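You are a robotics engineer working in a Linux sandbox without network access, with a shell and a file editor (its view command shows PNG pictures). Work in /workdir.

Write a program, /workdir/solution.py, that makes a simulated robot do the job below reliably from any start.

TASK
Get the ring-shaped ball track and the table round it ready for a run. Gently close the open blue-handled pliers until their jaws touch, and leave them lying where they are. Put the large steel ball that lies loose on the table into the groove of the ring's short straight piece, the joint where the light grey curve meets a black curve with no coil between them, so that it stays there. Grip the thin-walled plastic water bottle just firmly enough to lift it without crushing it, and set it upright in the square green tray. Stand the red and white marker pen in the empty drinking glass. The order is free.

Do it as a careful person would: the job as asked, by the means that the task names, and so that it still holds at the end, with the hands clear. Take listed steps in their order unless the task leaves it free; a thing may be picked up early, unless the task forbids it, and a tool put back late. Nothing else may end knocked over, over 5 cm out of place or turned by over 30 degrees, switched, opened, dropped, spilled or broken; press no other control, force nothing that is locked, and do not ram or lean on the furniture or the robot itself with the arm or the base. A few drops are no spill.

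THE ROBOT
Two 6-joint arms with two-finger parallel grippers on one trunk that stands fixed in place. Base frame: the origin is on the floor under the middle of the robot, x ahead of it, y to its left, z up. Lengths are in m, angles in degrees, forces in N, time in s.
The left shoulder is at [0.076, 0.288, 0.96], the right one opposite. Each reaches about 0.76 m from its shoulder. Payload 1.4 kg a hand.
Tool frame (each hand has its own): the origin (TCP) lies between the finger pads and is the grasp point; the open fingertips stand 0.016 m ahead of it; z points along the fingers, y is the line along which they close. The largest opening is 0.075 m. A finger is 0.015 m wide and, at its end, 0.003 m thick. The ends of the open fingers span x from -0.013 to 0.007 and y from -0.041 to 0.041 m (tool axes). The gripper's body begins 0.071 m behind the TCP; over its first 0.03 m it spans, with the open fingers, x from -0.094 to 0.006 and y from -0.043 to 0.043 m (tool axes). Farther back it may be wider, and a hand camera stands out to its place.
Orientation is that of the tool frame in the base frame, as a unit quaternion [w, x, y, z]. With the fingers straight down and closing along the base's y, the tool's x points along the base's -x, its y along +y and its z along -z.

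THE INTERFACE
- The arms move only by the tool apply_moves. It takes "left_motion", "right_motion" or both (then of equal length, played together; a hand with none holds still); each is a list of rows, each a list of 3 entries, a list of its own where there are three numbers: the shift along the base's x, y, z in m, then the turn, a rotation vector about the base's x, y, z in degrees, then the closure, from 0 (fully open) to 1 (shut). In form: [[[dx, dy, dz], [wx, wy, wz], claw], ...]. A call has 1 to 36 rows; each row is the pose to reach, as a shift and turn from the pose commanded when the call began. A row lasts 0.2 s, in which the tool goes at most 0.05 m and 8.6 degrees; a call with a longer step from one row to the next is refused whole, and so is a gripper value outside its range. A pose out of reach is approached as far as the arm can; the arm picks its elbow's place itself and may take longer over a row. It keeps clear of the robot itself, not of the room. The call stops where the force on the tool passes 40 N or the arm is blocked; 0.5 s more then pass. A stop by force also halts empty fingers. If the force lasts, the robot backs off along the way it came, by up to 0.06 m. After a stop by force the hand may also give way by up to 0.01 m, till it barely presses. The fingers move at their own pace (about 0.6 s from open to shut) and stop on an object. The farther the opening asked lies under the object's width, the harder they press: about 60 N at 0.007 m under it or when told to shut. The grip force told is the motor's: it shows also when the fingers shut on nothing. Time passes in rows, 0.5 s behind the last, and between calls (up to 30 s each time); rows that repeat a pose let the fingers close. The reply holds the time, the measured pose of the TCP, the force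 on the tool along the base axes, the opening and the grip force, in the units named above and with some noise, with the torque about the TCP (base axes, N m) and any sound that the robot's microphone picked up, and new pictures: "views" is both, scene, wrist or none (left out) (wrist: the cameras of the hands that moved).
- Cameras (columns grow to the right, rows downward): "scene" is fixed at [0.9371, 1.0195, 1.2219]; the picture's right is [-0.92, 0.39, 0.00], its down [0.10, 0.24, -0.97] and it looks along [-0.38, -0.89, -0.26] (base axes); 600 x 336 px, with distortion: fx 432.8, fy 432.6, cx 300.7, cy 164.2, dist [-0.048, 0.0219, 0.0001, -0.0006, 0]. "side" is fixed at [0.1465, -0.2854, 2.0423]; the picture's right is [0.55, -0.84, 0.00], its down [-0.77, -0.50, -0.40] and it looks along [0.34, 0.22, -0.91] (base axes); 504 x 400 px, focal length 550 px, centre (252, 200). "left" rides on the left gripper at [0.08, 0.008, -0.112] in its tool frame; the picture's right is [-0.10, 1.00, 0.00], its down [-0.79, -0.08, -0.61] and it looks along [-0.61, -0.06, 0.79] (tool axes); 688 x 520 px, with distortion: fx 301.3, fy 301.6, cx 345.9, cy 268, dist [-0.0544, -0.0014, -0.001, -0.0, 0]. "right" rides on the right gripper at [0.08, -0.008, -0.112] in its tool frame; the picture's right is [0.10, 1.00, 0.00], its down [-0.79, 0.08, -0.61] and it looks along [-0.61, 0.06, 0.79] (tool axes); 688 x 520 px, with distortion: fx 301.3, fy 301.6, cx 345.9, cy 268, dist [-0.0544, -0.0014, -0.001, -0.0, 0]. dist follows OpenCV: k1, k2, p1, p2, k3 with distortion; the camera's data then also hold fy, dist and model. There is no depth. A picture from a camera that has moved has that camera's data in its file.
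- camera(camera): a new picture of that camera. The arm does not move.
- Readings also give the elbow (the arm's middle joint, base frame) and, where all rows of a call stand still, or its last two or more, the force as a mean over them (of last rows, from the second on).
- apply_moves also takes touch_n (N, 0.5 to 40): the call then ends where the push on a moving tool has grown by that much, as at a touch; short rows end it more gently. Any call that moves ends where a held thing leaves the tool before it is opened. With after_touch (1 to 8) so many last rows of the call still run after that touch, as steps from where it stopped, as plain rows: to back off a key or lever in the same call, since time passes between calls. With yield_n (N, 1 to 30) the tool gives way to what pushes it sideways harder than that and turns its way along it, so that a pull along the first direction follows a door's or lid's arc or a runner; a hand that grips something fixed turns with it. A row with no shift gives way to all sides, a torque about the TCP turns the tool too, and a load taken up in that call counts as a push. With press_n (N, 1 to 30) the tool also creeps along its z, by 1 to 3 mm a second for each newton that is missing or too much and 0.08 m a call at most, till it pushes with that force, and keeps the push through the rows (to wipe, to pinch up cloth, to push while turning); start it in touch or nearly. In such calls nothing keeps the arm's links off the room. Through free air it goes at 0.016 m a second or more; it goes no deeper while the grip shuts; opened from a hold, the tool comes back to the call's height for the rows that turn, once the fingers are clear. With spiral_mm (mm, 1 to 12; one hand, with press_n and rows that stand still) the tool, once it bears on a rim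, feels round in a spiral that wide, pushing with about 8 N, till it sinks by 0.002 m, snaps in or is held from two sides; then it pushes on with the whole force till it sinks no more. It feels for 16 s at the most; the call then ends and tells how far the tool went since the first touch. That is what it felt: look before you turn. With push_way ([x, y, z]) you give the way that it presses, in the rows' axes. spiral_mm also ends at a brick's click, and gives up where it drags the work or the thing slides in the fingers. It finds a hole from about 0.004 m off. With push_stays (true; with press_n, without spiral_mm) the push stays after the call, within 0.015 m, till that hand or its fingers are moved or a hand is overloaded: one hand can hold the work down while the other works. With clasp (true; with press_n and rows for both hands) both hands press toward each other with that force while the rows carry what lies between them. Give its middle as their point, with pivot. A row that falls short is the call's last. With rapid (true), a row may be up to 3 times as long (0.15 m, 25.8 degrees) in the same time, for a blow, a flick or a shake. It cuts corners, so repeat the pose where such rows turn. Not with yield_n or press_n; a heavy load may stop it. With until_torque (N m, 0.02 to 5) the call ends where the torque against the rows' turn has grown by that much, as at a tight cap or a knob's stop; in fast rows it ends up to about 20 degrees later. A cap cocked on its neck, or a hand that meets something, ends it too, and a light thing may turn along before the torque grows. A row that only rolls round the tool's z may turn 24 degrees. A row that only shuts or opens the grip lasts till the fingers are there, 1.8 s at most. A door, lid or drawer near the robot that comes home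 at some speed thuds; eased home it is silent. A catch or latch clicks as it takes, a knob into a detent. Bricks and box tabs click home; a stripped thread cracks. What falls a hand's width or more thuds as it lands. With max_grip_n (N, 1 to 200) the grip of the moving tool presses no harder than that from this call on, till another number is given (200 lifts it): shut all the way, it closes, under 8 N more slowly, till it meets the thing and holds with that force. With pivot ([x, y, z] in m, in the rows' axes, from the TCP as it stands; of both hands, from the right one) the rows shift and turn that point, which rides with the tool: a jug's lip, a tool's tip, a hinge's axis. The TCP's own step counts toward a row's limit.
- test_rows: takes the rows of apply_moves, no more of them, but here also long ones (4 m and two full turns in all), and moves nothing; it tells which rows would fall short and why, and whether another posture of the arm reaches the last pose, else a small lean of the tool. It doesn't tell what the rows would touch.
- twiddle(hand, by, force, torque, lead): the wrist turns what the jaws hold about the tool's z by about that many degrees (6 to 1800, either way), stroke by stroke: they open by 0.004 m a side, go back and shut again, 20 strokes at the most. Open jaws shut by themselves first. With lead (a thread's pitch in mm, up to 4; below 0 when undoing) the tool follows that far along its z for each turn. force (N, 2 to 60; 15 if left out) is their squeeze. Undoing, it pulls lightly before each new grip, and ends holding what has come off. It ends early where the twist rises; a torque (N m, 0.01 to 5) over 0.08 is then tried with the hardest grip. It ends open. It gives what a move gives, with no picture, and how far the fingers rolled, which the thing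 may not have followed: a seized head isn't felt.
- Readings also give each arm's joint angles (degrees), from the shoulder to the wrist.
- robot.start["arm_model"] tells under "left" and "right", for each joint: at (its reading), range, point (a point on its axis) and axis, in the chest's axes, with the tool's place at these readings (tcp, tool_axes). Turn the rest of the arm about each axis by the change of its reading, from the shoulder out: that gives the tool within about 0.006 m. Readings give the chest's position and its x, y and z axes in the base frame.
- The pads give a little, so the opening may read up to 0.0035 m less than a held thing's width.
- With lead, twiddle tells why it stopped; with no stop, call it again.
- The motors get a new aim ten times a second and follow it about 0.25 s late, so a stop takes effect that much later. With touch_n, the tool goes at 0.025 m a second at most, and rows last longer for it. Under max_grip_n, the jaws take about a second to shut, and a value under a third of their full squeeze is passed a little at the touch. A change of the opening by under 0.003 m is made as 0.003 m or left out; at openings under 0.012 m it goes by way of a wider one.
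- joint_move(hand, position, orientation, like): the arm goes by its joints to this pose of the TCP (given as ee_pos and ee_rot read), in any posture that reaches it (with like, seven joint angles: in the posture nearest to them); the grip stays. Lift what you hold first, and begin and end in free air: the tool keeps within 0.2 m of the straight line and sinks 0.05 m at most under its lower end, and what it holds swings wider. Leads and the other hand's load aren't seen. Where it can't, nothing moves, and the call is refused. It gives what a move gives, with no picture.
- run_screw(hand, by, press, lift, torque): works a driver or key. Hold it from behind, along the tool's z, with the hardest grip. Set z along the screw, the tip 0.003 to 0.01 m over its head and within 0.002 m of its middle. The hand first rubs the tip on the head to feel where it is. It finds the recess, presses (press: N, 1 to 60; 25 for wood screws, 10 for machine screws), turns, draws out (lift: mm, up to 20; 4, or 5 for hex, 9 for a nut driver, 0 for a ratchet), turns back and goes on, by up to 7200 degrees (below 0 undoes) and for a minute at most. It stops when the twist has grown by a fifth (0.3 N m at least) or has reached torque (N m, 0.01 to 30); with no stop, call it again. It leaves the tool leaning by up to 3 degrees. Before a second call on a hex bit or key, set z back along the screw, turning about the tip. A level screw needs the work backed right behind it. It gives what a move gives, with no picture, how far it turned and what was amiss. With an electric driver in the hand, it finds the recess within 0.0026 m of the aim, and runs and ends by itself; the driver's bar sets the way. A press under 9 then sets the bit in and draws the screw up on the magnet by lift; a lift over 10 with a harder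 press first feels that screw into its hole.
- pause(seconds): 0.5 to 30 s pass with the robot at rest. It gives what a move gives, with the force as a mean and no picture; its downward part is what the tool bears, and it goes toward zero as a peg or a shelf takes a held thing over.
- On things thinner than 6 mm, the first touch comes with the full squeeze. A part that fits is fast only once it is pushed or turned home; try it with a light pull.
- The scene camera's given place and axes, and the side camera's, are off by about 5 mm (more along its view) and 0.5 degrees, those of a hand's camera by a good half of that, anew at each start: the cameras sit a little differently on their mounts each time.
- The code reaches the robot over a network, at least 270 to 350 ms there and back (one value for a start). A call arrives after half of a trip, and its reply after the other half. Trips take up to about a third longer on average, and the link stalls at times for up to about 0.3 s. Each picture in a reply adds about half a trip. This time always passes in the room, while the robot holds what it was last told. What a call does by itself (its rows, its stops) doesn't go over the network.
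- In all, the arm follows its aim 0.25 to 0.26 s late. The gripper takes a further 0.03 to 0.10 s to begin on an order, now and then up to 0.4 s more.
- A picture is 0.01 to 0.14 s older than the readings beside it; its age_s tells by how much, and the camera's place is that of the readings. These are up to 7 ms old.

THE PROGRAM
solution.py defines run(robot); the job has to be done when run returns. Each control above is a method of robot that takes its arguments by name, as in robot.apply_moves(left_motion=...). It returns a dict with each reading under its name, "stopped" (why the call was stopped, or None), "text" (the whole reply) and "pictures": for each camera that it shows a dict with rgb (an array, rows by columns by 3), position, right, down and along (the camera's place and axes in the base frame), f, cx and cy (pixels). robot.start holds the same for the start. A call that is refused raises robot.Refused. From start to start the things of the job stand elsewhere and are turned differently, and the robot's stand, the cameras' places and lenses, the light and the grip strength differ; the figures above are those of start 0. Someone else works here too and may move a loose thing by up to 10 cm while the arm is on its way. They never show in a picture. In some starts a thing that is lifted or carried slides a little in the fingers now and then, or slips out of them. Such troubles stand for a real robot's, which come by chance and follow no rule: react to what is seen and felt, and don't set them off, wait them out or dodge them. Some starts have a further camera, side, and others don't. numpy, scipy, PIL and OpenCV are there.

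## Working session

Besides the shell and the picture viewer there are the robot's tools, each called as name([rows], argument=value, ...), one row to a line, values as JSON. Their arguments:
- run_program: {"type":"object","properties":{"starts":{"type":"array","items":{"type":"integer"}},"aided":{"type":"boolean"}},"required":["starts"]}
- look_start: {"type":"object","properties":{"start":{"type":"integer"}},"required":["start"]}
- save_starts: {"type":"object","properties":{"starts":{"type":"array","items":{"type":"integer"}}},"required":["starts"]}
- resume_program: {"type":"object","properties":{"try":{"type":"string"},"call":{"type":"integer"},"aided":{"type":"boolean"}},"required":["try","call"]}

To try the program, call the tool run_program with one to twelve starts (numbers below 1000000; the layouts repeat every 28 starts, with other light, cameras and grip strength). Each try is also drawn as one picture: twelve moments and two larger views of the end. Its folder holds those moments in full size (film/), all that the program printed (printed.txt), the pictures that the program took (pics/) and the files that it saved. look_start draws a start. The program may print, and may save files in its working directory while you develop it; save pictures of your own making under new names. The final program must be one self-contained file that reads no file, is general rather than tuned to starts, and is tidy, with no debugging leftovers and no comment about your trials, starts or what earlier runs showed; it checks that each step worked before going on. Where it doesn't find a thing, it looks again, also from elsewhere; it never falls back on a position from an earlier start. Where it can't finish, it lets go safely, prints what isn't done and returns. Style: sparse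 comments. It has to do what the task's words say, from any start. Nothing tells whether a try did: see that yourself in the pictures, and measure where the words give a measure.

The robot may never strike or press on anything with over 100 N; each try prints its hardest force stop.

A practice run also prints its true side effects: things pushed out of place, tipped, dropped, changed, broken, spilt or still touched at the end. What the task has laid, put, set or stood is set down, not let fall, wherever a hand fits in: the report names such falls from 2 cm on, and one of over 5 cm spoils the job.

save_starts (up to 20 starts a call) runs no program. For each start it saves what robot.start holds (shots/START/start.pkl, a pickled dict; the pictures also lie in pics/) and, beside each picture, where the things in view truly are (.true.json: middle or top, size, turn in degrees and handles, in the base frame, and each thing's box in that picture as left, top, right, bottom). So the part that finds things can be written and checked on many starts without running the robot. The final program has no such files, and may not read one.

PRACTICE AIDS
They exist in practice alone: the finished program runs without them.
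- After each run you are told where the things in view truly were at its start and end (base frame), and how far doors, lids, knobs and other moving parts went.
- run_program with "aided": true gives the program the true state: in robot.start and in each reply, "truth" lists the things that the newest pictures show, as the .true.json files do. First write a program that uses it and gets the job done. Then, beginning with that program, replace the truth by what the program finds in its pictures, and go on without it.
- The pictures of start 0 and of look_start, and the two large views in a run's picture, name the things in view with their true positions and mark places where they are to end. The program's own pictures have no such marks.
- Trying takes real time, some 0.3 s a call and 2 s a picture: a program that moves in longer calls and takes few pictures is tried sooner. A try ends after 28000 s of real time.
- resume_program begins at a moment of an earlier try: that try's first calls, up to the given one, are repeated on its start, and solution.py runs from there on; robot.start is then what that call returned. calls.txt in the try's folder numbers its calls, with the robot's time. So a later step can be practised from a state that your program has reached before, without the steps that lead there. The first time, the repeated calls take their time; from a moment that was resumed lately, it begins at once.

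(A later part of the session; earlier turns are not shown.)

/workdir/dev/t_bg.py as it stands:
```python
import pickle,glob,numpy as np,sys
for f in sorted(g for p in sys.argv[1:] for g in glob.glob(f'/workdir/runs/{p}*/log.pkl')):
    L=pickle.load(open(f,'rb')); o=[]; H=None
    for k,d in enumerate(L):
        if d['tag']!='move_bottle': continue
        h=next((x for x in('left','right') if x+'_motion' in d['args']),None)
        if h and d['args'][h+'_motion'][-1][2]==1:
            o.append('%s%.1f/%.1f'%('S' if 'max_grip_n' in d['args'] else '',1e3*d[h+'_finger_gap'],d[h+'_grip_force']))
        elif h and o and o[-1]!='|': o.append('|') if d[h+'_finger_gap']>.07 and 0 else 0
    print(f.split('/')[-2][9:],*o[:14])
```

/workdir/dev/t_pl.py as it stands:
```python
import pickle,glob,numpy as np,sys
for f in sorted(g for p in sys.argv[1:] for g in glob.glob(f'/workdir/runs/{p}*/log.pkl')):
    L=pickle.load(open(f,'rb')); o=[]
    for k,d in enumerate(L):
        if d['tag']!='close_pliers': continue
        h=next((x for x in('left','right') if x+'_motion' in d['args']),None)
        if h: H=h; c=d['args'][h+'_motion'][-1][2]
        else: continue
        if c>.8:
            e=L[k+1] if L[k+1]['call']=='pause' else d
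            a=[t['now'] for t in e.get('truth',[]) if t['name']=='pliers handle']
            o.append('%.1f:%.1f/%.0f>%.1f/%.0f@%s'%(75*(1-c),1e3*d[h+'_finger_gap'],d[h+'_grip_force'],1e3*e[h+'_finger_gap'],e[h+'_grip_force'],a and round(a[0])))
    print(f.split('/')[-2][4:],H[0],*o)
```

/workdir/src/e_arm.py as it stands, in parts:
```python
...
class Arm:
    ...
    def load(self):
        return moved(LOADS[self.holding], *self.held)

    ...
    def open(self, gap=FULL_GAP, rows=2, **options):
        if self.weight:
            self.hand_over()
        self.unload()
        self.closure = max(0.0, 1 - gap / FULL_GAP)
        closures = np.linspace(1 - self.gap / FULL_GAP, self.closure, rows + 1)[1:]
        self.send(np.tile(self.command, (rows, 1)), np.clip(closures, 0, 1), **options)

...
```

run_program(starts=[852743,972709,69657,461323,529468,389838,246769,650508,519728,819980,63738,979159], aided=true)

```text
start 852743: the program ran to its end; ended at 1012 s after 396 calls; force stops 0; side effects: none; picture: runs/040_start852743/film.png
truly, at the start (base frame, m): pliers handle middle [0.445, -0.044, 0.755], turned to 25.0 degrees (shut 0.0, open 30.0); large steel ball middle [0.569, 0.059, 0.759], turned 5.0 degrees; straight track groove top [0.69, 0.156, 0.791], turned -10.0 degrees; water bottle middle [0.798, -0.12, 0.856], turned 150.0 degrees; pin tray top [0.636, -0.198, 0.752], turned -135.0 degrees; marker pen middle [0.578, -0.11, 0.759], turned -156.0 degrees; rinsing glass middle [0.703, -0.001, 0.796], turned -139.0 degrees; coil lead middle [0.519, 0.388, 0.796]; steel ball middle [0.549, 0.341, 0.798], turned -135.0 degrees; taped coil middle [0.552, 0.365, 0.789], turned -98.0 degrees; long-nose pliers middle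 [0.481, -0.014, 0.755], turned -45.0 degrees; speckled track curve middle [0.589, 0.231, 0.787], turned -135.0 degrees; sensor wire middle [0.617, 0.344, 0.792]; sensor wire middle [0.496, 0.562, 0.754]; sensor wire middle [0.504, 0.562, 0.755]; coil lead middle [0.524, 0.575, 0.754]
truly, at the end (base frame, m): pliers handle middle [0.443, -0.034, 0.755], turned to 0.0 degrees (shut 0.0, open 30.0); large steel ball middle [0.693, 0.156, 0.809], turned 29.0 degrees; straight track groove top [0.69, 0.155, 0.791], turned -10.0 degrees; water bottle middle [0.635, -0.192, 0.858], turned 150.0 degrees; pin tray top [0.636, -0.198, 0.752], turned -135.0 degrees; marker pen middle [0.72, -0.013, 0.827], turned 148.0 degrees; rinsing glass middle [0.703, -0.001, 0.796], turned -139.0 degrees; coil lead middle [0.519, 0.388, 0.796]; steel ball middle [0.549, 0.341, 0.798], turned -135.0 degrees; taped coil middle [0.552, 0.365, 0.789], turned -98.0 degrees; sensor wire middle [0.496, 0.562, 0.754]; lid middle [0.635, -0.192, 0.962], turned 150.0 degrees; sensor wire middle [0.504, 0.562, 0.755]; coil lead middle [0.513, 0.582, 0.752]; coil lead middle [0.524, 0.575, 0.754]; speckled track curve middle [0.589, 0.231, 0.787], turned -135.0 degrees
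truly, parts that move: pliers handle turns from 0 (shut) to 30 (open) degrees: 25 at the start, -0 to 25 on the way, 0 at the end; tare button slides from 0 (shut) to 2 (open) mm: -0 at the start, -0 to -0 on the way, -0 at the end; scale power button slides from 0 (shut) to 2 (open) mm: -0 at the start, -0 to -0 on the way, -0 at the end
291    turn_pen True
397 all done
stops []
t 1011.6

start 972709: the program ran to its end; ended at 1027 s after 412 calls; force stops 0; side effects: none; picture: runs/040_start972709/film.png
truly, at the start (base frame, m): pliers handle middle [0.409, -0.009, 0.755], turned to 25.0 degrees (shut 0.0, open 30.0); large steel ball middle [0.544, 0.095, 0.759], turned -75.0 degrees; straight track groove top [0.655, 0.192, 0.791], turned -10.0 degrees; water bottle middle [0.81, -0.175, 0.856], turned 51.0 degrees; pin tray top [0.601, -0.163, 0.752], turned -135.0 degrees; marker pen middle [0.59, -0.044, 0.759], turned -42.0 degrees; rinsing glass middle [0.727, 0.006, 0.796], turned 103.0 degrees; long-nose pliers middle [0.446, 0.021, 0.755], turned -45.0 degrees; speckled track curve middle [0.554, 0.266, 0.787], turned -135.0 degrees; steel ball middle [0.514, 0.376, 0.798], turned -135.0 degrees; coil lead middle [0.483, 0.424, 0.796]
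truly, at the end (base frame, m): pliers handle middle [0.407, 0.001, 0.755], turned to -0.0 degrees (shut 0.0, open 30.0); large steel ball middle [0.66, 0.19, 0.809], turned -52.0 degrees; straight track groove top [0.655, 0.19, 0.791], turned -10.0 degrees; water bottle middle [0.601, -0.161, 0.858], turned 81.0 degrees; pin tray top [0.601, -0.163, 0.752], turned -135.0 degrees; marker pen middle [0.709, -0.002, 0.826], turned 23.0 degrees; rinsing glass middle [0.727, 0.006, 0.796], turned 103.0 degrees; coil lead middle [0.483, 0.424, 0.796]; steel ball middle [0.514, 0.376, 0.798], turned -135.0 degrees; taped coil middle [0.517, 0.4, 0.789], turned -98.0 degrees; speckled track curve middle [0.554, 0.266, 0.787], turned -135.0 degrees; sensor wire middle [0.46, 0.597, 0.754]; sensor wire middle [0.468, 0.597, 0.755]; lid middle [0.601, -0.161, 0.962], turned 81.0 degrees; coil lead middle [0.489, 0.61, 0.754]; coil lead middle [0.478, 0.617, 0.752]
truly, parts that move: pliers handle turns from 0 (shut) to 30 (open) degrees: 25 at the start, -0 to 25 on the way, -0 at the end; tare button slides from 0 (shut) to 2 (open) mm: -0 at the start, -0 to -0 on the way, -0 at the end; scale power button slides from 0 (shut) to 2 (open) mm: -0 at the start, -0 to -0 on the way, -0 at the end
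220    fetch_bottle True
413 all done
stops []
t 1027.2

start 69657: the program ran to its end; ended at 1033 s after 428 calls; force stops 0; side effects: none; picture: runs/040_start69657/film.png
truly, at the start (base frame, m): pliers handle middle [0.409, -0.009, 0.755], turned to 25.0 degrees (shut 0.0, open 30.0); large steel ball middle [0.542, 0.092, 0.759], turned -178.0 degrees; straight track groove top [0.655, 0.192, 0.791], turned -10.0 degrees; water bottle middle [0.772, 0.001, 0.856], turned 172.0 degrees; pin tray top [0.601, -0.163, 0.752], turned -135.0 degrees; marker pen middle [0.516, -0.064, 0.759], turned -135.0 degrees; rinsing glass middle [0.631, 0.052, 0.796], turned 21.0 degrees; long-nose pliers middle [0.446, 0.021, 0.755], turned -45.0 degrees; speckled track curve middle [0.554, 0.266, 0.787], turned -135.0 degrees; steel ball middle [0.514, 0.376, 0.798], turned -135.0 degrees; pin tray middle [0.601, -0.163, 0.76], turned -135.0 degrees
truly, at the end (base frame, m): pliers handle middle [0.408, 0.002, 0.755], turned to -0.0 degrees (shut 0.0, open 30.0); large steel ball middle [0.659, 0.191, 0.809], turned -158.0 degrees; straight track groove top [0.655, 0.191, 0.791], turned -10.0 degrees; water bottle middle [0.607, -0.164, 0.858], turned -172.0 degrees; pin tray top [0.601, -0.163, 0.752], turned -135.0 degrees; marker pen middle [0.648, 0.058, 0.826], turned -158.0 degrees; rinsing glass middle [0.631, 0.052, 0.796], turned 21.0 degrees; coil lead middle [0.483, 0.424, 0.796]; steel ball middle [0.514, 0.376, 0.798], turned -135.0 degrees; taped coil middle [0.517, 0.4, 0.789], turned -98.0 degrees; sensor wire middle [0.581, 0.379, 0.792]; sensor wire middle [0.581, 0.366, 0.791]; speckled track curve middle [0.554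, 0.266, 0.787], turned -135.0 degrees; lid middle [0.607, -0.164, 0.962], turned -172.0 degrees; sensor wire middle [0.46, 0.597, 0.754]; sensor wire middle [0.468, 0.597, 0.755]
truly, parts that move: pliers handle turns from 0 (shut) to 30 (open) degrees: 25 at the start, -0 to 25 on the way, -0 at the end; tare button slides from 0 (shut) to 2 (open) mm: -0 at the start, -0 to -0 on the way, -0 at the end; scale power button slides from 0 (shut) to 2 (open) mm: -0 at the start, -0 to -0 on the way, -0 at the end
311 stand the pen in the glass: the pen slipped out
429 all done
stops [(310, 'held thing l')]
t 1032.9

start 461323: the program ran to its end; ended at 1189 s after 463 calls; force stops 0; side effects: none; picture: runs/040_start461323/film.png
truly, at the start (base frame, m): pliers handle middle [0.409, -0.079, 0.755], turned to 25.0 degrees (shut 0.0, open 30.0); large steel ball middle [0.564, 0.035, 0.759], turned 165.0 degrees; straight track groove top [0.655, 0.121, 0.791], turned -10.0 degrees; water bottle middle [0.809, -0.229, 0.856], turned 51.0 degrees; pin tray top [0.601, -0.233, 0.752], turned -135.0 degrees; marker pen middle [0.59, -0.06, 0.759], turned 33.0 degrees; rinsing glass middle [0.733, -0.156, 0.796], turned 97.0 degrees; coil lead middle [0.483, 0.353, 0.796]; steel ball middle [0.514, 0.305, 0.798], turned -135.0 degrees; taped coil middle [0.517, 0.329, 0.789], turned -98.0 degrees; long-nose pliers middle [0.446, -0.049, 0.755], turned -45.0 degrees; sensor wire middle [0.581, 0.296, 0.791]; sensor wire middle [0.581, 0.308, 0.792]; speckled track curve middle [0.554, 0.195, 0.787], turned -135.0 degrees; sensor wire middle [0.46, 0.526, 0.754]; sensor wire middle [0.468, 0.526, 0.755]
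truly, at the end (base frame, m): pliers handle middle [0.409, -0.068, 0.755], turned to -0.0 degrees (shut 0.0, open 30.0); large steel ball middle [0.658, 0.118, 0.809], turned -176.0 degrees; straight track groove top [0.654, 0.118, 0.791], turned -10.0 degrees; water bottle middle [0.599, -0.236, 0.858], turned 81.0 degrees; pin tray top [0.601, -0.233, 0.752], turned -135.0 degrees; marker pen middle [0.736, -0.155, 0.829], turned -15.0 degrees; rinsing glass middle [0.733, -0.156, 0.796], turned 97.0 degrees; taped coil middle [0.517, 0.329, 0.789], turned -98.0 degrees; lid middle [0.599, -0.236, 0.962], turned 81.0 degrees; sensor wire middle [0.46, 0.526, 0.754]; sensor wire middle [0.468, 0.526, 0.755]; coil lead middle [0.478, 0.546, 0.752]; coil lead middle [0.489, 0.539, 0.754]; charcoal track curve middle [0.596, 0.448, 0.783], turned -135.0 degrees; speckled track curve middle [0.554, 0.195, 0.787], turned -135.0 degrees; usb plug middle [0.634, 0.39, 0.759], turned 5.0 degrees
truly, parts that move: pliers handle turns from 0 (shut) to 30 (open) degrees: 25 at the start, -0 to 25 on the way, -0 at the end; tare button slides from 0 (shut) to 2 (open) mm: -0 at the start, -0 to -0 on the way, -0 at the end; scale power button slides from 0 (shut) to 2 (open) mm: -0 at the start, -0 to -0 on the way, -0 at the end
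216    fetch_bottle True
354    turn_pen True
464 all done
stops []
t 1188.4

start 529468: the program ran to its end; ended at 852 s after 333 calls; force stops 0; side effects: none; picture: runs/040_start529468/film.png
truly, at the start (base frame, m): pliers handle middle [0.374, 0.027, 0.755], turned to 25.0 degrees (shut 0.0, open 30.0); large steel ball middle [0.532, 0.122, 0.759], turned -52.0 degrees; straight track groove top [0.62, 0.227, 0.791], turned -10.0 degrees; water bottle middle [0.754, 0.022, 0.856], turned 172.0 degrees; pin tray top [0.566, -0.127, 0.752], turned -135.0 degrees; marker pen middle [0.465, -0.059, 0.759], turned 28.0 degrees; rinsing glass middle [0.573, 0.06, 0.796], turned -127.0 degrees; long-nose pliers middle [0.41, 0.057, 0.755], turned -45.0 degrees; speckled track curve middle [0.518, 0.301, 0.787], turned -135.0 degrees; steel ball middle [0.478, 0.411, 0.798], turned -135.0 degrees; coil lead middle [0.448, 0.459, 0.796]; taped coil middle [0.482, 0.435, 0.789], turned -98.0 degrees; pin tray middle [0.566, -0.127, 0.76], turned -135.0 degrees; sensor wire middle [0.545, 0.402, 0.791]; straight track piece middle [0.619, 0.223, 0.781], turned -10.0 degrees; sensor wire middle [0.546, 0.414, 0.792]
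truly, at the end (base frame, m): pliers handle middle [0.372, 0.034, 0.755], turned to -0.0 degrees (shut 0.0, open 30.0); large steel ball middle [0.617, 0.228, 0.81], turned -10.0 degrees; straight track groove top [0.619, 0.226, 0.791], turned -10.0 degrees; water bottle middle [0.568, -0.131, 0.858], turned 175.0 degrees; pin tray top [0.566, -0.127, 0.752], turned -135.0 degrees; marker pen middle [0.577, 0.065, 0.829], turned -21.0 degrees; rinsing glass middle [0.573, 0.06, 0.796], turned -127.0 degrees; coil lead middle [0.448, 0.459, 0.796]; steel ball middle [0.478, 0.411, 0.798], turned -135.0 degrees; taped coil middle [0.482, 0.435, 0.789], turned -98.0 degrees; sensor wire middle [0.545, 0.402, 0.791]; sensor wire middle [0.546, 0.414, 0.792]; speckled track curve middle [0.518, 0.301, 0.787], turned -135.0 degrees; lid middle [0.568, -0.131, 0.962], turned 175.0 degrees; sensor wire middle [0.425, 0.632, 0.754]; sensor wire middle [0.433, 0.632, 0.755]
truly, parts that move: pliers handle turns from 0 (shut) to 30 (open) degrees: 25 at the start, -0 to 25 on the way, -0 at the end; tare button slides from 0 (shut) to 2 (open) mm: -0 at the start, -0 to -0 on the way, -0 at the end; scale power button slides from 0 (shut) to 2 (open) mm: -0 at the start, -0 to -0 on the way, -0 at the end
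334 all done
stops []
t 851.7

start 389838: the program ran to its end; ended at 1029 s after 409 calls; force stops 0; side effects: none; picture: runs/040_start389838/film.png
truly, at the start (base frame, m): pliers handle middle [0.409, -0.079, 0.755], turned to 25.0 degrees (shut 0.0, open 30.0); large steel ball middle [0.57, 0.061, 0.759], turned -107.0 degrees; straight track groove top [0.655, 0.121, 0.791], turned -10.0 degrees; water bottle middle [0.805, -0.261, 0.856], turned -136.0 degrees; pin tray top [0.601, -0.233, 0.752], turned -135.0 degrees; marker pen middle [0.525, -0.153, 0.759], turned -114.0 degrees; rinsing glass middle [0.633, -0.027, 0.796], turned -101.0 degrees; coil lead middle [0.483, 0.353, 0.796]; steel ball middle [0.513, 0.305, 0.798], turned -135.0 degrees; taped coil middle [0.517, 0.329, 0.789], turned -98.0 degrees; long-nose pliers middle [0.446, -0.049, 0.755], turned -45.0 degrees; sensor wire middle [0.581, 0.296, 0.791]; sensor wire middle [0.581, 0.308, 0.792]; speckled track curve middle [0.554, 0.195, 0.787], turned -135.0 degrees; sensor wire middle [0.46, 0.526, 0.754]; sensor wire middle [0.468, 0.526, 0.755]
truly, at the end (base frame, m): pliers handle middle [0.409, -0.069, 0.755], turned to -0.0 degrees (shut 0.0, open 30.0); large steel ball middle [0.658, 0.119, 0.809], turned -130.0 degrees; straight track groove top [0.655, 0.118, 0.791], turned -10.0 degrees; water bottle middle [0.599, -0.231, 0.858], turned -134.0 degrees; pin tray top [0.601, -0.233, 0.752], turned -135.0 degrees; marker pen middle [0.639, -0.011, 0.825], turned -106.0 degrees; rinsing glass middle [0.633, -0.027, 0.796], turned -101.0 degrees; coil lead middle [0.483, 0.353, 0.796]; taped coil middle [0.517, 0.329, 0.789], turned -98.0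 degrees; lid middle [0.599, -0.231, 0.962], turned -134.0 degrees; sensor wire middle [0.46, 0.526, 0.754]; sensor wire middle [0.468, 0.526, 0.755]; coil lead middle [0.478, 0.547, 0.752]; coil lead middle [0.489, 0.539, 0.754]; charcoal track curve middle [0.596, 0.448, 0.783], turned -135.0 degrees; speckled track curve middle [0.554, 0.195, 0.787], turned -135.0 degrees
truly, parts that move: pliers handle turns from 0 (shut) to 30 (open) degrees: 25 at the start, -0 to 25 on the way, -0 at the end; tare button slides from 0 (shut) to 2 (open) mm: -0 at the start, -0 to -0 on the way, -0 at the end; scale power button slides from 0 (shut) to 2 (open) mm: -0 at the start, -0 to -0 on the way, -0 at the end
229 set the bottle in the tray: the bottle slipped out
410 all done
stops [(228, 'held thing l')]
t 1029.1

start 246769: the program ran to its end; ended at 883 s after 352 calls; force stops 0; side effects: none; picture: runs/040_start246769/film.png
truly, at the start (base frame, m): pliers handle middle [0.374, 0.027, 0.755], turned to 25.0 degrees (shut 0.0, open 30.0); large steel ball middle [0.53, 0.16, 0.759], turned 2.0 degrees; straight track groove top [0.62, 0.227, 0.791], turned -10.0 degrees; water bottle middle [0.753, -0.1, 0.856], turned -116.0 degrees; pin tray top [0.566, -0.127, 0.752], turned -135.0 degrees; marker pen middle [0.506, 0.046, 0.759], turned 138.0 degrees; rinsing glass middle [0.686, 0.055, 0.796], turned -140.0 degrees; pin tray middle [0.566, -0.127, 0.76], turned -135.0 degrees; long-nose pliers middle [0.41, 0.057, 0.755], turned -45.0 degrees; speckled track curve middle [0.518, 0.301, 0.787], turned -135.0 degrees; lid middle [0.753, -0.1, 0.96], turned -116.0 degrees; steel ball middle [0.478, 0.411, 0.798], turned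 -135.0 degrees; coil lead middle [0.448, 0.459, 0.796]
truly, at the end (base frame, m): pliers handle middle [0.373, 0.035, 0.755], turned to -0.0 degrees (shut 0.0, open 30.0); large steel ball middle [0.622, 0.222, 0.809], turned 101.0 degrees; straight track groove top [0.619, 0.221, 0.791], turned -10.0 degrees; water bottle middle [0.565, -0.129, 0.858], turned -117.0 degrees; pin tray top [0.566, -0.127, 0.752], turned -135.0 degrees; marker pen middle [0.703, 0.067, 0.827], turned 44.0 degrees; rinsing glass middle [0.686, 0.055, 0.796], turned -139.0 degrees; coil lead middle [0.448, 0.459, 0.796]; steel ball middle [0.478, 0.411, 0.798], turned -135.0 degrees; taped coil middle [0.482, 0.435, 0.789], turned -98.0 degrees; sensor wire middle [0.545, 0.402, 0.791]; speckled track curve middle [0.518, 0.301, 0.787], turned -135.0 degrees; lid middle [0.565, -0.129, 0.962], turned -117.0 degrees; sensor wire middle [0.425, 0.632, 0.754]; sensor wire middle [0.433, 0.632, 0.755]; jumper wire middle [0.621, 0.421, 0.796]
truly, parts that move: pliers handle turns from 0 (shut) to 30 (open) degrees: 25 at the start, -0 to 25 on the way, -0 at the end; tare button slides from 0 (shut) to 2 (open) mm: -0 at the start, -0 to -0 on the way, -0 at the end; scale power button slides from 0 (shut) to 2 (open) mm: -0 at the start, -0 to -0 on the way, -0 at the end
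353 all done
stops []
t 883.2

start 650508: the program ran to its end; ended at 905 s after 361 calls; force stops 0; side effects: none; picture: runs/040_start650508/film.png
truly, at the start (base frame, m): pliers handle middle [0.445, -0.044, 0.755], turned to 25.0 degrees (shut 0.0, open 30.0); large steel ball middle [0.627, 0.062, 0.759], turned 177.0 degrees; straight track groove top [0.69, 0.156, 0.791], turned -10.0 degrees; water bottle middle [0.742, -0.103, 0.856], turned 26.0 degrees; pin tray top [0.636, -0.198, 0.752], turned -135.0 degrees; marker pen middle [0.499, -0.145, 0.759], turned 137.0 degrees; rinsing glass middle [0.706, 0.021, 0.796], turned 36.0 degrees; coil lead middle [0.519, 0.388, 0.796]; steel ball middle [0.549, 0.341, 0.798], turned -135.0 degrees; taped coil middle [0.552, 0.365, 0.789], turned -98.0 degrees; long-nose pliers middle [0.481, -0.014, 0.755], turned -45.0 degrees; speckled track curve middle [0.589, 0.231, 0.787], turned -135.0 degrees; sensor wire middle [0.616, 0.331, 0.791]; sensor wire middle [0.617, 0.344, 0.792]; sensor wire middle [0.496, 0.562, 0.754]; sensor wire middle [0.504, 0.562, 0.755]
truly, at the end (base frame, m): pliers handle middle [0.439, -0.041, 0.755], turned to -0.0 degrees (shut 0.0, open 30.0); large steel ball middle [0.695, 0.157, 0.809], turned -166.0 degrees; straight track groove top [0.69, 0.156, 0.791], turned -10.0 degrees; water bottle middle [0.638, -0.197, 0.858], turned 31.0 degrees; pin tray top [0.636, -0.198, 0.752], turned -135.0 degrees; marker pen middle [0.708, 0.019, 0.829], turned 33.0 degrees; rinsing glass middle [0.706, 0.021, 0.796], turned 36.0 degrees; steel ball middle [0.549, 0.341, 0.798], turned -135.0 degrees; taped coil middle [0.552, 0.365, 0.789],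 turned -98.0 degrees; sensor wire middle [0.496, 0.562, 0.754]; sensor wire middle [0.504, 0.562, 0.755]; lid middle [0.638, -0.197, 0.962], turned 31.0 degrees; sensor wire middle [0.617, 0.344, 0.792]; sensor wire middle [0.616, 0.331, 0.791]; coil lead middle [0.513, 0.582, 0.752]; coil lead middle [0.524, 0.575, 0.754]
truly, parts that move: pliers handle turns from 0 (shut) to 30 (open) degrees: 25 at the start, -0 to 25 on the way, -0 at the end; tare button slides from 0 (shut) to 2 (open) mm: -0 at the start, -0 to -0 on the way, -0 at the end; scale power button slides from 0 (shut) to 2 (open) mm: -0 at the start, -0 to -0 on the way, -0 at the end
362 all done
stops []
t 905.1

start 519728: the program ran to its end; ended at 1034 s after 411 calls; force stops 0; side effects: none; picture: runs/040_start519728/film.png
truly, at the start (base frame, m): pliers handle middle [0.409, -0.009, 0.755], turned to 25.0 degrees (shut 0.0, open 30.0); large steel ball middle [0.583, 0.123, 0.759], turned 36.0 degrees; straight track groove top [0.655, 0.192, 0.791], turned -10.0 degrees; water bottle middle [0.725, -0.03, 0.856], turned -107.0 degrees; pin tray top [0.601, -0.163, 0.752], turned -135.0 degrees; marker pen middle [0.533, -0.099, 0.759], turned 52.0 degrees; rinsing glass middle [0.614, 0.008, 0.796], turned -43.0 degrees; coil lead middle [0.483, 0.424, 0.796]; steel ball middle [0.514, 0.376, 0.798], turned -135.0 degrees; taped coil middle [0.517, 0.4, 0.789], turned -98.0 degrees; speckled track curve middle [0.554, 0.266, 0.787], turned -135.0 degrees; sensor wire middle [0.581, 0.366, 0.791]; long-nose pliers middle [0.446, 0.021, 0.755], turned -45.0 degrees; sensor wire middle [0.581, 0.379, 0.792]; jumper wire middle [0.656, 0.385, 0.796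]; sensor wire middle [0.46, 0.597, 0.754]
truly, at the end (base frame, m): pliers handle middle [0.408, 0.003, 0.755], turned to -0.0 degrees (shut 0.0, open 30.0); large steel ball middle [0.657, 0.189, 0.809], turned 3.0 degrees; straight track groove top [0.655, 0.189, 0.791], turned -10.0 degrees; water bottle middle [0.601, -0.167, 0.858], turned -109.0 degrees; pin tray top [0.601, -0.163, 0.752], turned -135.0 degrees; marker pen middle [0.623, -0.01, 0.827], turned 113.0 degrees; rinsing glass middle [0.614, 0.008, 0.796], turned -43.0 degrees; coil lead middle [0.483, 0.424, 0.796]; steel ball middle [0.514, 0.376, 0.798], turned -135.0 degrees; taped coil middle [0.517, 0.4, 0.789], turned -98.0 degrees; sensor wire middle [0.581, 0.379, 0.792]; sensor wire middle [0.581, 0.366, 0.791]; lid middle [0.601, -0.167, 0.962], turned -109.0 degrees; sensor wire middle [0.46, 0.597, 0.754]; speckled track curve middle [0.554, 0.266, 0.787], turned -135.0 degrees; sensor wire middle [0.468, 0.597, 0.755]
truly, parts that move: pliers handle turns from 0 (shut) to 30 (open) degrees: 25 at the start, -0 to 25 on the way, -0 at the end; tare button slides from 0 (shut) to 2 (open) mm: -0 at the start, -0 to -0 on the way, -0 at the end; scale power button slides from 0 (shut) to 2 (open) mm: -0 at the start, -0 to -0 on the way, -0 at the end
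310    turn_pen True
412 all done
stops []
t 1033.6

start 819980: the program ran to its end; ended at 1043 s after 422 calls; force stops 0; side effects: none; picture: runs/040_start819980/film.png
truly, at the start (base frame, m): pliers handle middle [0.409, -0.009, 0.755], turned to 25.0 degrees (shut 0.0, open 30.0); large steel ball middle [0.569, 0.082, 0.759], turned 27.0 degrees; straight track groove top [0.655, 0.192, 0.791], turned -10.0 degrees; water bottle middle [0.74, -0.22, 0.856], turned -77.0 degrees; pin tray top [0.601, -0.163, 0.752], turned -135.0 degrees; marker pen middle [0.638, -0.028, 0.759], turned 108.0 degrees; rinsing glass middle [0.769, 0.03, 0.796], turned -38.0 degrees; long-nose pliers middle [0.446, 0.021, 0.755], turned -45.0 degrees; speckled track curve middle [0.554, 0.266, 0.787], turned -135.0 degrees
truly, at the end (base frame, m): pliers handle middle [0.408, 0.003, 0.755], turned to -0.0 degrees (shut 0.0, open 30.0); large steel ball middle [0.659, 0.19, 0.808], turned 47.0 degrees; straight track groove top [0.655, 0.19, 0.791], turned -10.0 degrees; water bottle middle [0.6, -0.165, 0.858], turned -78.0 degrees; pin tray top [0.601, -0.163, 0.752], turned -135.0 degrees; marker pen middle [0.749, 0.031, 0.826], turned 156.0 degrees; rinsing glass middle [0.769, 0.03, 0.796], turned -38.0 degrees; coil lead middle [0.483, 0.424, 0.796]; taped coil middle [0.517, 0.4, 0.789], turned -98.0 degrees; speckled track curve middle [0.554, 0.266, 0.787], turned -135.0 degrees; lid middle [0.6, -0.165, 0.962], turned -78.0 degrees; sensor wire middle [0.46, 0.597, 0.754]; sensor wire middle [0.468, 0.597, 0.755]; coil lead middle [0.489, 0.61, 0.754]; coil lead middle [0.478, 0.617, 0.752]; charcoal track curve middle [0.596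, 0.519, 0.783], turned -135.0 degrees
truly, parts that move: pliers handle turns from 0 (shut) to 30 (open) degrees: 25 at the start, -0 to 25 on the way, -0 at the end; tare button slides from 0 (shut) to 2 (open) mm: -0 at the start, -0 to -0 on the way, -0 at the end; scale power button slides from 0 (shut) to 2 (open) mm: -0 at the start, -0 to -0 on the way, -0 at the end
310    turn_pen True
423 all done
stops []
t 1043.1

start 63738: the program ran to its end; ended at 838 s after 347 calls; force stops 0; side effects: none; picture: runs/040_start63738/film.png
truly, at the start (base frame, m): pliers handle middle [0.339, -0.009, 0.755], turned to 25.0 degrees (shut 0.0, open 30.0); large steel ball middle [0.522, 0.103, 0.759], turned 132.0 degrees; straight track groove top [0.584, 0.192, 0.791], turned -10.0 degrees; water bottle middle [0.631, -0.1, 0.856], turned 176.0 degrees; pin tray top [0.53, -0.163, 0.752], turned -135.0 degrees; marker pen middle [0.494, -0.079, 0.759], turned -145.0 degrees; rinsing glass middle [0.59, 0.024, 0.796], turned -58.0 degrees; steel ball middle [0.443, 0.376, 0.798], turned -135.0 degrees; speckled track curve middle [0.483, 0.266, 0.787], turned -135.0 degrees; taped coil middle [0.446, 0.4, 0.789], turned -98.0 degrees; coil lead middle [0.412, 0.424, 0.796]; sensor wire middle [0.51, 0.366, 0.791]; sensor wire middle [0.511, 0.379, 0.792]; jumper wire middle [0.586, 0.385, 0.796]; jumper wire middle [0.598, 0.368, 0.799]; pin tray middle [0.53, -0.163, 0.76], turned -135.0 degrees
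truly, at the end (base frame, m): pliers handle middle [0.338, 0.003, 0.755], turned to -0.0 degrees (shut 0.0, open 30.0); large steel ball middle [0.588, 0.192, 0.809], turned 150.0 degrees; straight track groove top [0.584, 0.192, 0.791], turned -10.0 degrees; water bottle middle [0.527, -0.163, 0.858], turned 175.0 degrees; pin tray top [0.53, -0.163, 0.752], turned -135.0 degrees; marker pen middle [0.608, 0.011, 0.828], turned -31.0 degrees; rinsing glass middle [0.59, 0.024, 0.796], turned -58.0 degrees; coil lead middle [0.412, 0.424, 0.796]; steel ball middle [0.443, 0.376, 0.798], turned -135.0 degrees; taped coil middle [0.446, 0.4, 0.789], turned -98.0 degrees; sensor wire middle [0.511, 0.379, 0.792]; sensor wire middle [0.51, 0.366, 0.791]; lid middle [0.527, -0.163, 0.962], turned 175.0 degrees; speckled track curve middle [0.483, 0.266, 0.787], turned -135.0 degrees; sensor wire middle [0.39, 0.597, 0.754]; charcoal track curve middle [0.525, 0.519, 0.783], turned -135.0 degrees
truly, parts that move: pliers handle turns from 0 (shut) to 30 (open) degrees: 25 at the start, -0 to 25 on the way, -0 at the end; tare button slides from 0 (shut) to 2 (open) mm: -0 at the start, -0 to -0 on the way, -0 at the end; scale power button slides from 0 (shut) to 2 (open) mm: -0 at the start, -0 to -0 on the way, -0 at the end
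348 all done
stops []
t 837.8

start 979159: the program ran to its end; ended at 1123 s after 461 calls; force stops 0; side effects: none; picture: runs/040_start979159/film.png
truly, at the start (base frame, m): pliers handle middle [0.409, -0.009, 0.755], turned to 25.0 degrees (shut 0.0, open 30.0); large steel ball middle [0.583, 0.107, 0.759], turned -70.0 degrees; straight track groove top [0.655, 0.192, 0.791], turned -10.0 degrees; water bottle middle [0.747, -0.068, 0.856], turned -74.0 degrees; pin tray top [0.601, -0.163, 0.752], turned -135.0 degrees; marker pen middle [0.516, -0.064, 0.759], turned -135.0 degrees; rinsing glass middle [0.622, 0.032, 0.796], turned 163.0 degrees; long-nose pliers middle [0.446, 0.021, 0.755], turned -45.0 degrees; speckled track curve middle [0.554, 0.266, 0.787], turned -135.0 degrees; steel ball middle [0.514, 0.376, 0.798], turned -135.0 degrees
truly, at the end (base frame, m): pliers handle middle [0.407, 0.001, 0.755], turned to -0.0 degrees (shut 0.0, open 30.0); large steel ball middle [0.657, 0.192, 0.809], turned -50.0 degrees; straight track groove top [0.655, 0.191, 0.791], turned -10.0 degrees; water bottle middle [0.6, -0.159, 0.858], turned -75.0 degrees; pin tray top [0.601, -0.163, 0.752], turned -135.0 degrees; marker pen middle [0.642, 0.025, 0.828], turned -18.0 degrees; rinsing glass middle [0.622, 0.032, 0.796], turned 163.0 degrees; coil lead middle [0.483, 0.424, 0.796]; steel ball middle [0.514, 0.376, 0.798], turned -135.0 degrees; taped coil middle [0.517, 0.4, 0.789], turned -98.0 degrees; speckled track curve middle [0.554, 0.266, 0.787], turned -135.0 degrees; sensor wire middle [0.46, 0.597, 0.754]; lid middle [0.6, -0.159, 0.962], turned -75.0 degrees; sensor wire middle [0.468, 0.597, 0.755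]; coil lead middle [0.489, 0.61, 0.754]; coil lead middle [0.478, 0.617, 0.752]
truly, parts that move: pliers handle turns from 0 (shut) to 30 (open) degrees: 25 at the start, -0 to 25 on the way, -0 at the end; tare button slides from 0 (shut) to 2 (open) mm: -0 at the start, -0 to -0 on the way, -0 at the end; scale power button slides from 0 (shut) to 2 (open) mm: -0 at the start, -0 to -0 on the way, -0 at the end
462 all done
stops []
t 1122.8
```

```bash
cd /workdir; python3 dev/t_pl.py 040 | cut -c1-220; python3 dev/t_bg.py 040 | cut -c1-200; for r in runs/040_*; do echo -n "${r#runs/040_start} "; python3 - "$r" <<'EOF'
import pickle,sys
N=pickle.load(open(sys.argv[1]+'/notes.pkl','rb'))
print(' '.join(n[1][2:7] for n in N['notes'] if n[1].startswith('>')), [r[1]['pliers']['opening'] for r in N['rounds'] if 'pliers' in r[1]], [sorted(set(['ring','tray','glass','bottle','pliers'])-set(r[1])) for r in N['rounds'] if len(r[1])<7])
EOF
done
```

```text
start246769 l 6.0:12.6/8>12.6/8@0
start389838 r 6.0:12.5/3>12.5/3@0
start461323 r 6.0:12.2/6>12.2/6@0
start519728 r 6.0:14.0/3>14.0/3@0
start529468 l 6.0:13.0/3>13.0/3@0
start63738 r 6.0:12.5/7>12.5/7@0
start650508 l 6.0:12.1/4>12.1/4@0
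start69657 r 6.0:12.8/3>12.8/3@0
start819980 l 6.0:11.0/25>11.0/25@0
start852743 r 6.0:13.2/3>13.2/3@0
start972709 l 6.0:11.5/7>11.5/7@0
start979159 l 6.0:11.5/8>11.5/8@0
246769 S61.4/7.4 S61.4/7.9 61.4/7.0 61.4/7.5 61.4/7.0 61.4/7.3 61.4/6.8 61.4/7.2
389838 S62.3/3.8 S62.5/4.6 45.8/0.0 S61.7/7.6 S61.7/7.8 S61.7/7.0 61.6/6.7 61.6/6.9 61.6/6.7 61.6/7.2 61.6/7.3 61.6/7.0 61.6/6.8
461323 S31.0/6.7 S31.0/6.1 31.0/6.4 S62.6/6.9 S62.6/7.1 62.6/7.6 62.6/7.2 62.6/7.3 62.6/7.2 62.6/7.2
519728 S63.0/5.3 S62.8/5.9 63.0/5.4 63.0/5.8 63.0/5.5 63.0/5.4 63.0/5.4 63.0/6.1
529468 S63.4/2.6 S63.4/2.5 62.6/7.5 62.6/7.7 62.6/6.8 62.6/7.4 62.6/6.5 62.6/7.5 62.6/7.1 62.6/7.1
63738 S63.5/2.3 S63.5/2.5 62.9/7.7 62.9/8.0 62.9/7.1 62.9/6.8 62.9/7.1
650508 S62.6/7.8 S62.6/8.0 62.6/7.4 62.6/8.0 62.6/7.9 62.6/7.5 62.6/7.6
69657 S63.1/6.6 S63.1/5.8 63.1/5.9 63.1/5.8 62.9/5.5 62.9/5.2 62.9/5.5 62.9/6.1 62.9/5.8
819980 S60.7/8.5 S60.7/8.5 60.7/8.5 60.7/8.1 60.7/8.3 60.7/8.2 60.7/7.9 60.7/8.4
852743 S61.2/5.5 S61.2/5.4 61.0/4.1
972709 S31.1/6.7 S31.1/6.4 31.1/6.9 S62.5/6.7 S62.5/6.3 62.5/7.1 62.5/6.5 62.5/6.6 62.5/6.4 62.5/6.9 62.5/7.0 62.5/6.1
979159 S63.0/5.7 S63.0/6.3 63.0/4.5 63.0/4.9 63.0/5.1 63.0/5.0 63.0/5.3 62.8/5.0
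246769 close seat_ move_ stand [24, 0, 0, 0, 0] []
389838 close seat_ move_ move_ stand [24, 0, 0, 0, 0, 0] []
461323 close seat_ move_ move_ stand stand [24, 0, 0, 0, 0, 0, 0] []
519728 close seat_ move_ stand stand [24, -2, -2, -2, -2, -2] []
529468 close seat_ move_ stand [24, -2, -2, -2, -2] []
63738 close seat_ move_ stand [24, -2, 0, 0, -2] []
650508 close seat_ move_ stand [24, -2, -2, -2, -2] []
69657 close seat_ move_ stand stand [24, -2, 0, -2, -2, -2] []
819980 close seat_ move_ stand stand [24, -2, 0, -2, -2, 0] []
852743 close seat_ move_ stand stand [24, -2, -2, -2, -2, -2] []
972709 close seat_ move_ move_ stand [24, -2, -2, -2, -2, -2] []
979159 close seat_ move_ stand [24, -2, -2, -2, -2] []
```

```bash
cd /workdir && python3 - <<'EOF'
import pickle
L=pickle.load(open('/workdir/runs/040_start979159/log.pkl','rb'))
seen={}
for d in L:
    for t in d.get('truth',[]):
        if any(w in t['name'] for w in ('groove','straight','ball','tray','curve','glass')): seen[(t['name'],'top' in t)]=t
for t in seen.values(): print(t)
EOF
ls keep; grep -n "def press_ball" -A48 keep/src_031/g_tasks.py
```

```text
{'name': 'large steel ball', 'centre': [0.657, 0.192, 0.809], 'size': [0.018, 0.018, 0.018], 'yaw': -50.0, 'tilt': 2, 'foot_top_z': [0.8, 0.818]}
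{'name': 'straight track groove', 'top': [0.655, 0.191, 0.791], 'size': [0.04, 0.017], 'yaw': -10.0}
{'name': 'pin tray', 'top': [0.601, -0.163, 0.752], 'size': [0.094, 0.094], 'yaw': -135.0}
{'name': 'rinsing glass', 'centre': [0.622, 0.032, 0.796], 'size': [0.08, 0.078, 0.092], 'yaw': 163.0, 'tilt': 0, 'foot_top_z': [0.75, 0.842]}
{'name': 'speckled track curve', 'centre': [0.554, 0.266, 0.787], 'size': [0.108, 0.252, 0.074], 'yaw': -135.0, 'tilt': 0, 'foot_top_z': [0.75, 0.824]}
{'name': 'steel ball', 'centre': [0.514, 0.376, 0.798], 'size': [0.014, 0.014, 0.014], 'yaw': -135.0, 'tilt': 0, 'foot_top_z': [0.791, 0.805]}
{'name': 'pin tray', 'centre': [0.601, -0.163, 0.76], 'size': [0.1, 0.1, 0.02], 'yaw': -135.0, 'tilt': 0, 'foot_top_z': [0.75, 0.77]}
{'name': 'straight track piece', 'centre': [0.654, 0.187, 0.781], 'size': [0.043, 0.058, 0.063], 'yaw': -10.0, 'tilt': 0, 'foot_top_z': [0.75, 0.813]}
{'name': 'silver track curve', 'centre': [0.773, 0.227, 0.786], 'size': [0.246, 0.11, 0.073], 'yaw': -135.0, 'tilt': 0, 'foot_top_z': [0.75, 0.823]}
{'name': 'charcoal track curve', 'centre': [0.596, 0.519, 0.783], 'size': [0.26, 0.113, 0.067], 'yaw': -135.0, 'tilt': 0, 'foot_top_z': [0.75, 0.817]}
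mock_press.py
solution_032.py
src_024
src_031
src_032
src_039
70:def press_ball(job):
71-    """The ball is a tight fit. It spins on the groove's lips, so the fingertips straddle it along the groove."""
72-    ring, arms, tilt = job.thing("ring"), list(job.arms.values()), np.arange(0, 40, 2)
73-    spread = np.radians(np.maximum(tilt + 15, 33))
74-    r = tool_axes(ring.yaw, tilt, 90)
75-    p = ring.point(0, 0.0024, 0.0593) - (0.016 + BALL_RADIUS * np.cos(spread))[:, None] * r[..., 2]
76-    costs = [arm.rate(p, r, -0.03 * r[..., 2], 0.014, ["ring", "seated ball"]) + tilt / 5 for arm in arms]
77-    hand, k = cheapest(costs, "press the ball")
78-    arm, p, r = arms[hand], p[k], r[k]
79-    arm.open(2 * BALL_RADIUS * np.sin(spread[k]))
80-    arm.approach(p - 0.03 * r[:, 2], r)
81-    ball = search({0: mouth_pattern()}, [arm.look()], job.thing("seated ball").at * [1, 1, 0] + ring.at * UP, 0.012, 0.0005, [ring.yaw])
82-    if ball.score < 0.4:
83-        raise Failed("the ball does not show in the groove")
84-    p = p + ball.at - ring.at
85-    arm.reach(p - 0.007 * r[:, 2], r)
86-    arm.lower(p, r, tries=1)
87-    try:
88-        job.ball_pressed = arm.push(TOUCH) - arm.push(PRESS_FORCE) > 0.002
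89-    finally:
90-        arm.back_out()
91-
92-
93-# ---------------------------------------------------------------- the bottle
94-
95-BOTTLE_FORCE = 6
96-# Under the load, the hand flexes outward by about this much, which its motors do not read.
97-BOTTLE_FLEX = 0.008
98-# The robot gives up a command if a call ends with the hand farther than about this from it.
99-MOST_TRAIL = 0.075
100-
101-
102-def bottle_in_tray(job):
103-    bottle, tray = job.things.get("bottle"), job.things.get("tray")
104-    return bool(bottle and tray) and np.abs((bottle.at - tray.at) @ turn(2, tray.yaw)).max() < 0.03
105-
106-
107-def rate_in_tray(arm, p, r):
108-    return np.maximum(*(arm.rate(p, r, away, FULL_GAP, ["bottle"]) for away in (way_back(r), CARRY * UP)))
109-
110-
111-def plan_bottle(job):
112-    """The cost, the arm, and its poses at the bottle and at the tray."""
113-    bottle, tray = job.thing("bottle"), job.thing("tray")
114-    heading, tilt, height, depth = grid(range(-90, 91, 5), (70, 75, 80, 85), (0.1, 0.112), (-0.008, 0, 0.005, 0.01)).T
115-    r = tool_axes(heading, tilt)
116-    p = bottle.at + height[:, None] * UP - depth[:, None] * r[..., 2]
117-    cost = 40 * (depth + 0.008) + 2 * (depth > 0.008) + np.abs(tilt - 80) / 20 + 20 * (height - 0.1)
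118-    spin, plans = turn(2, np.arange(-90, 91, 5)), [(np.inf,)]
```

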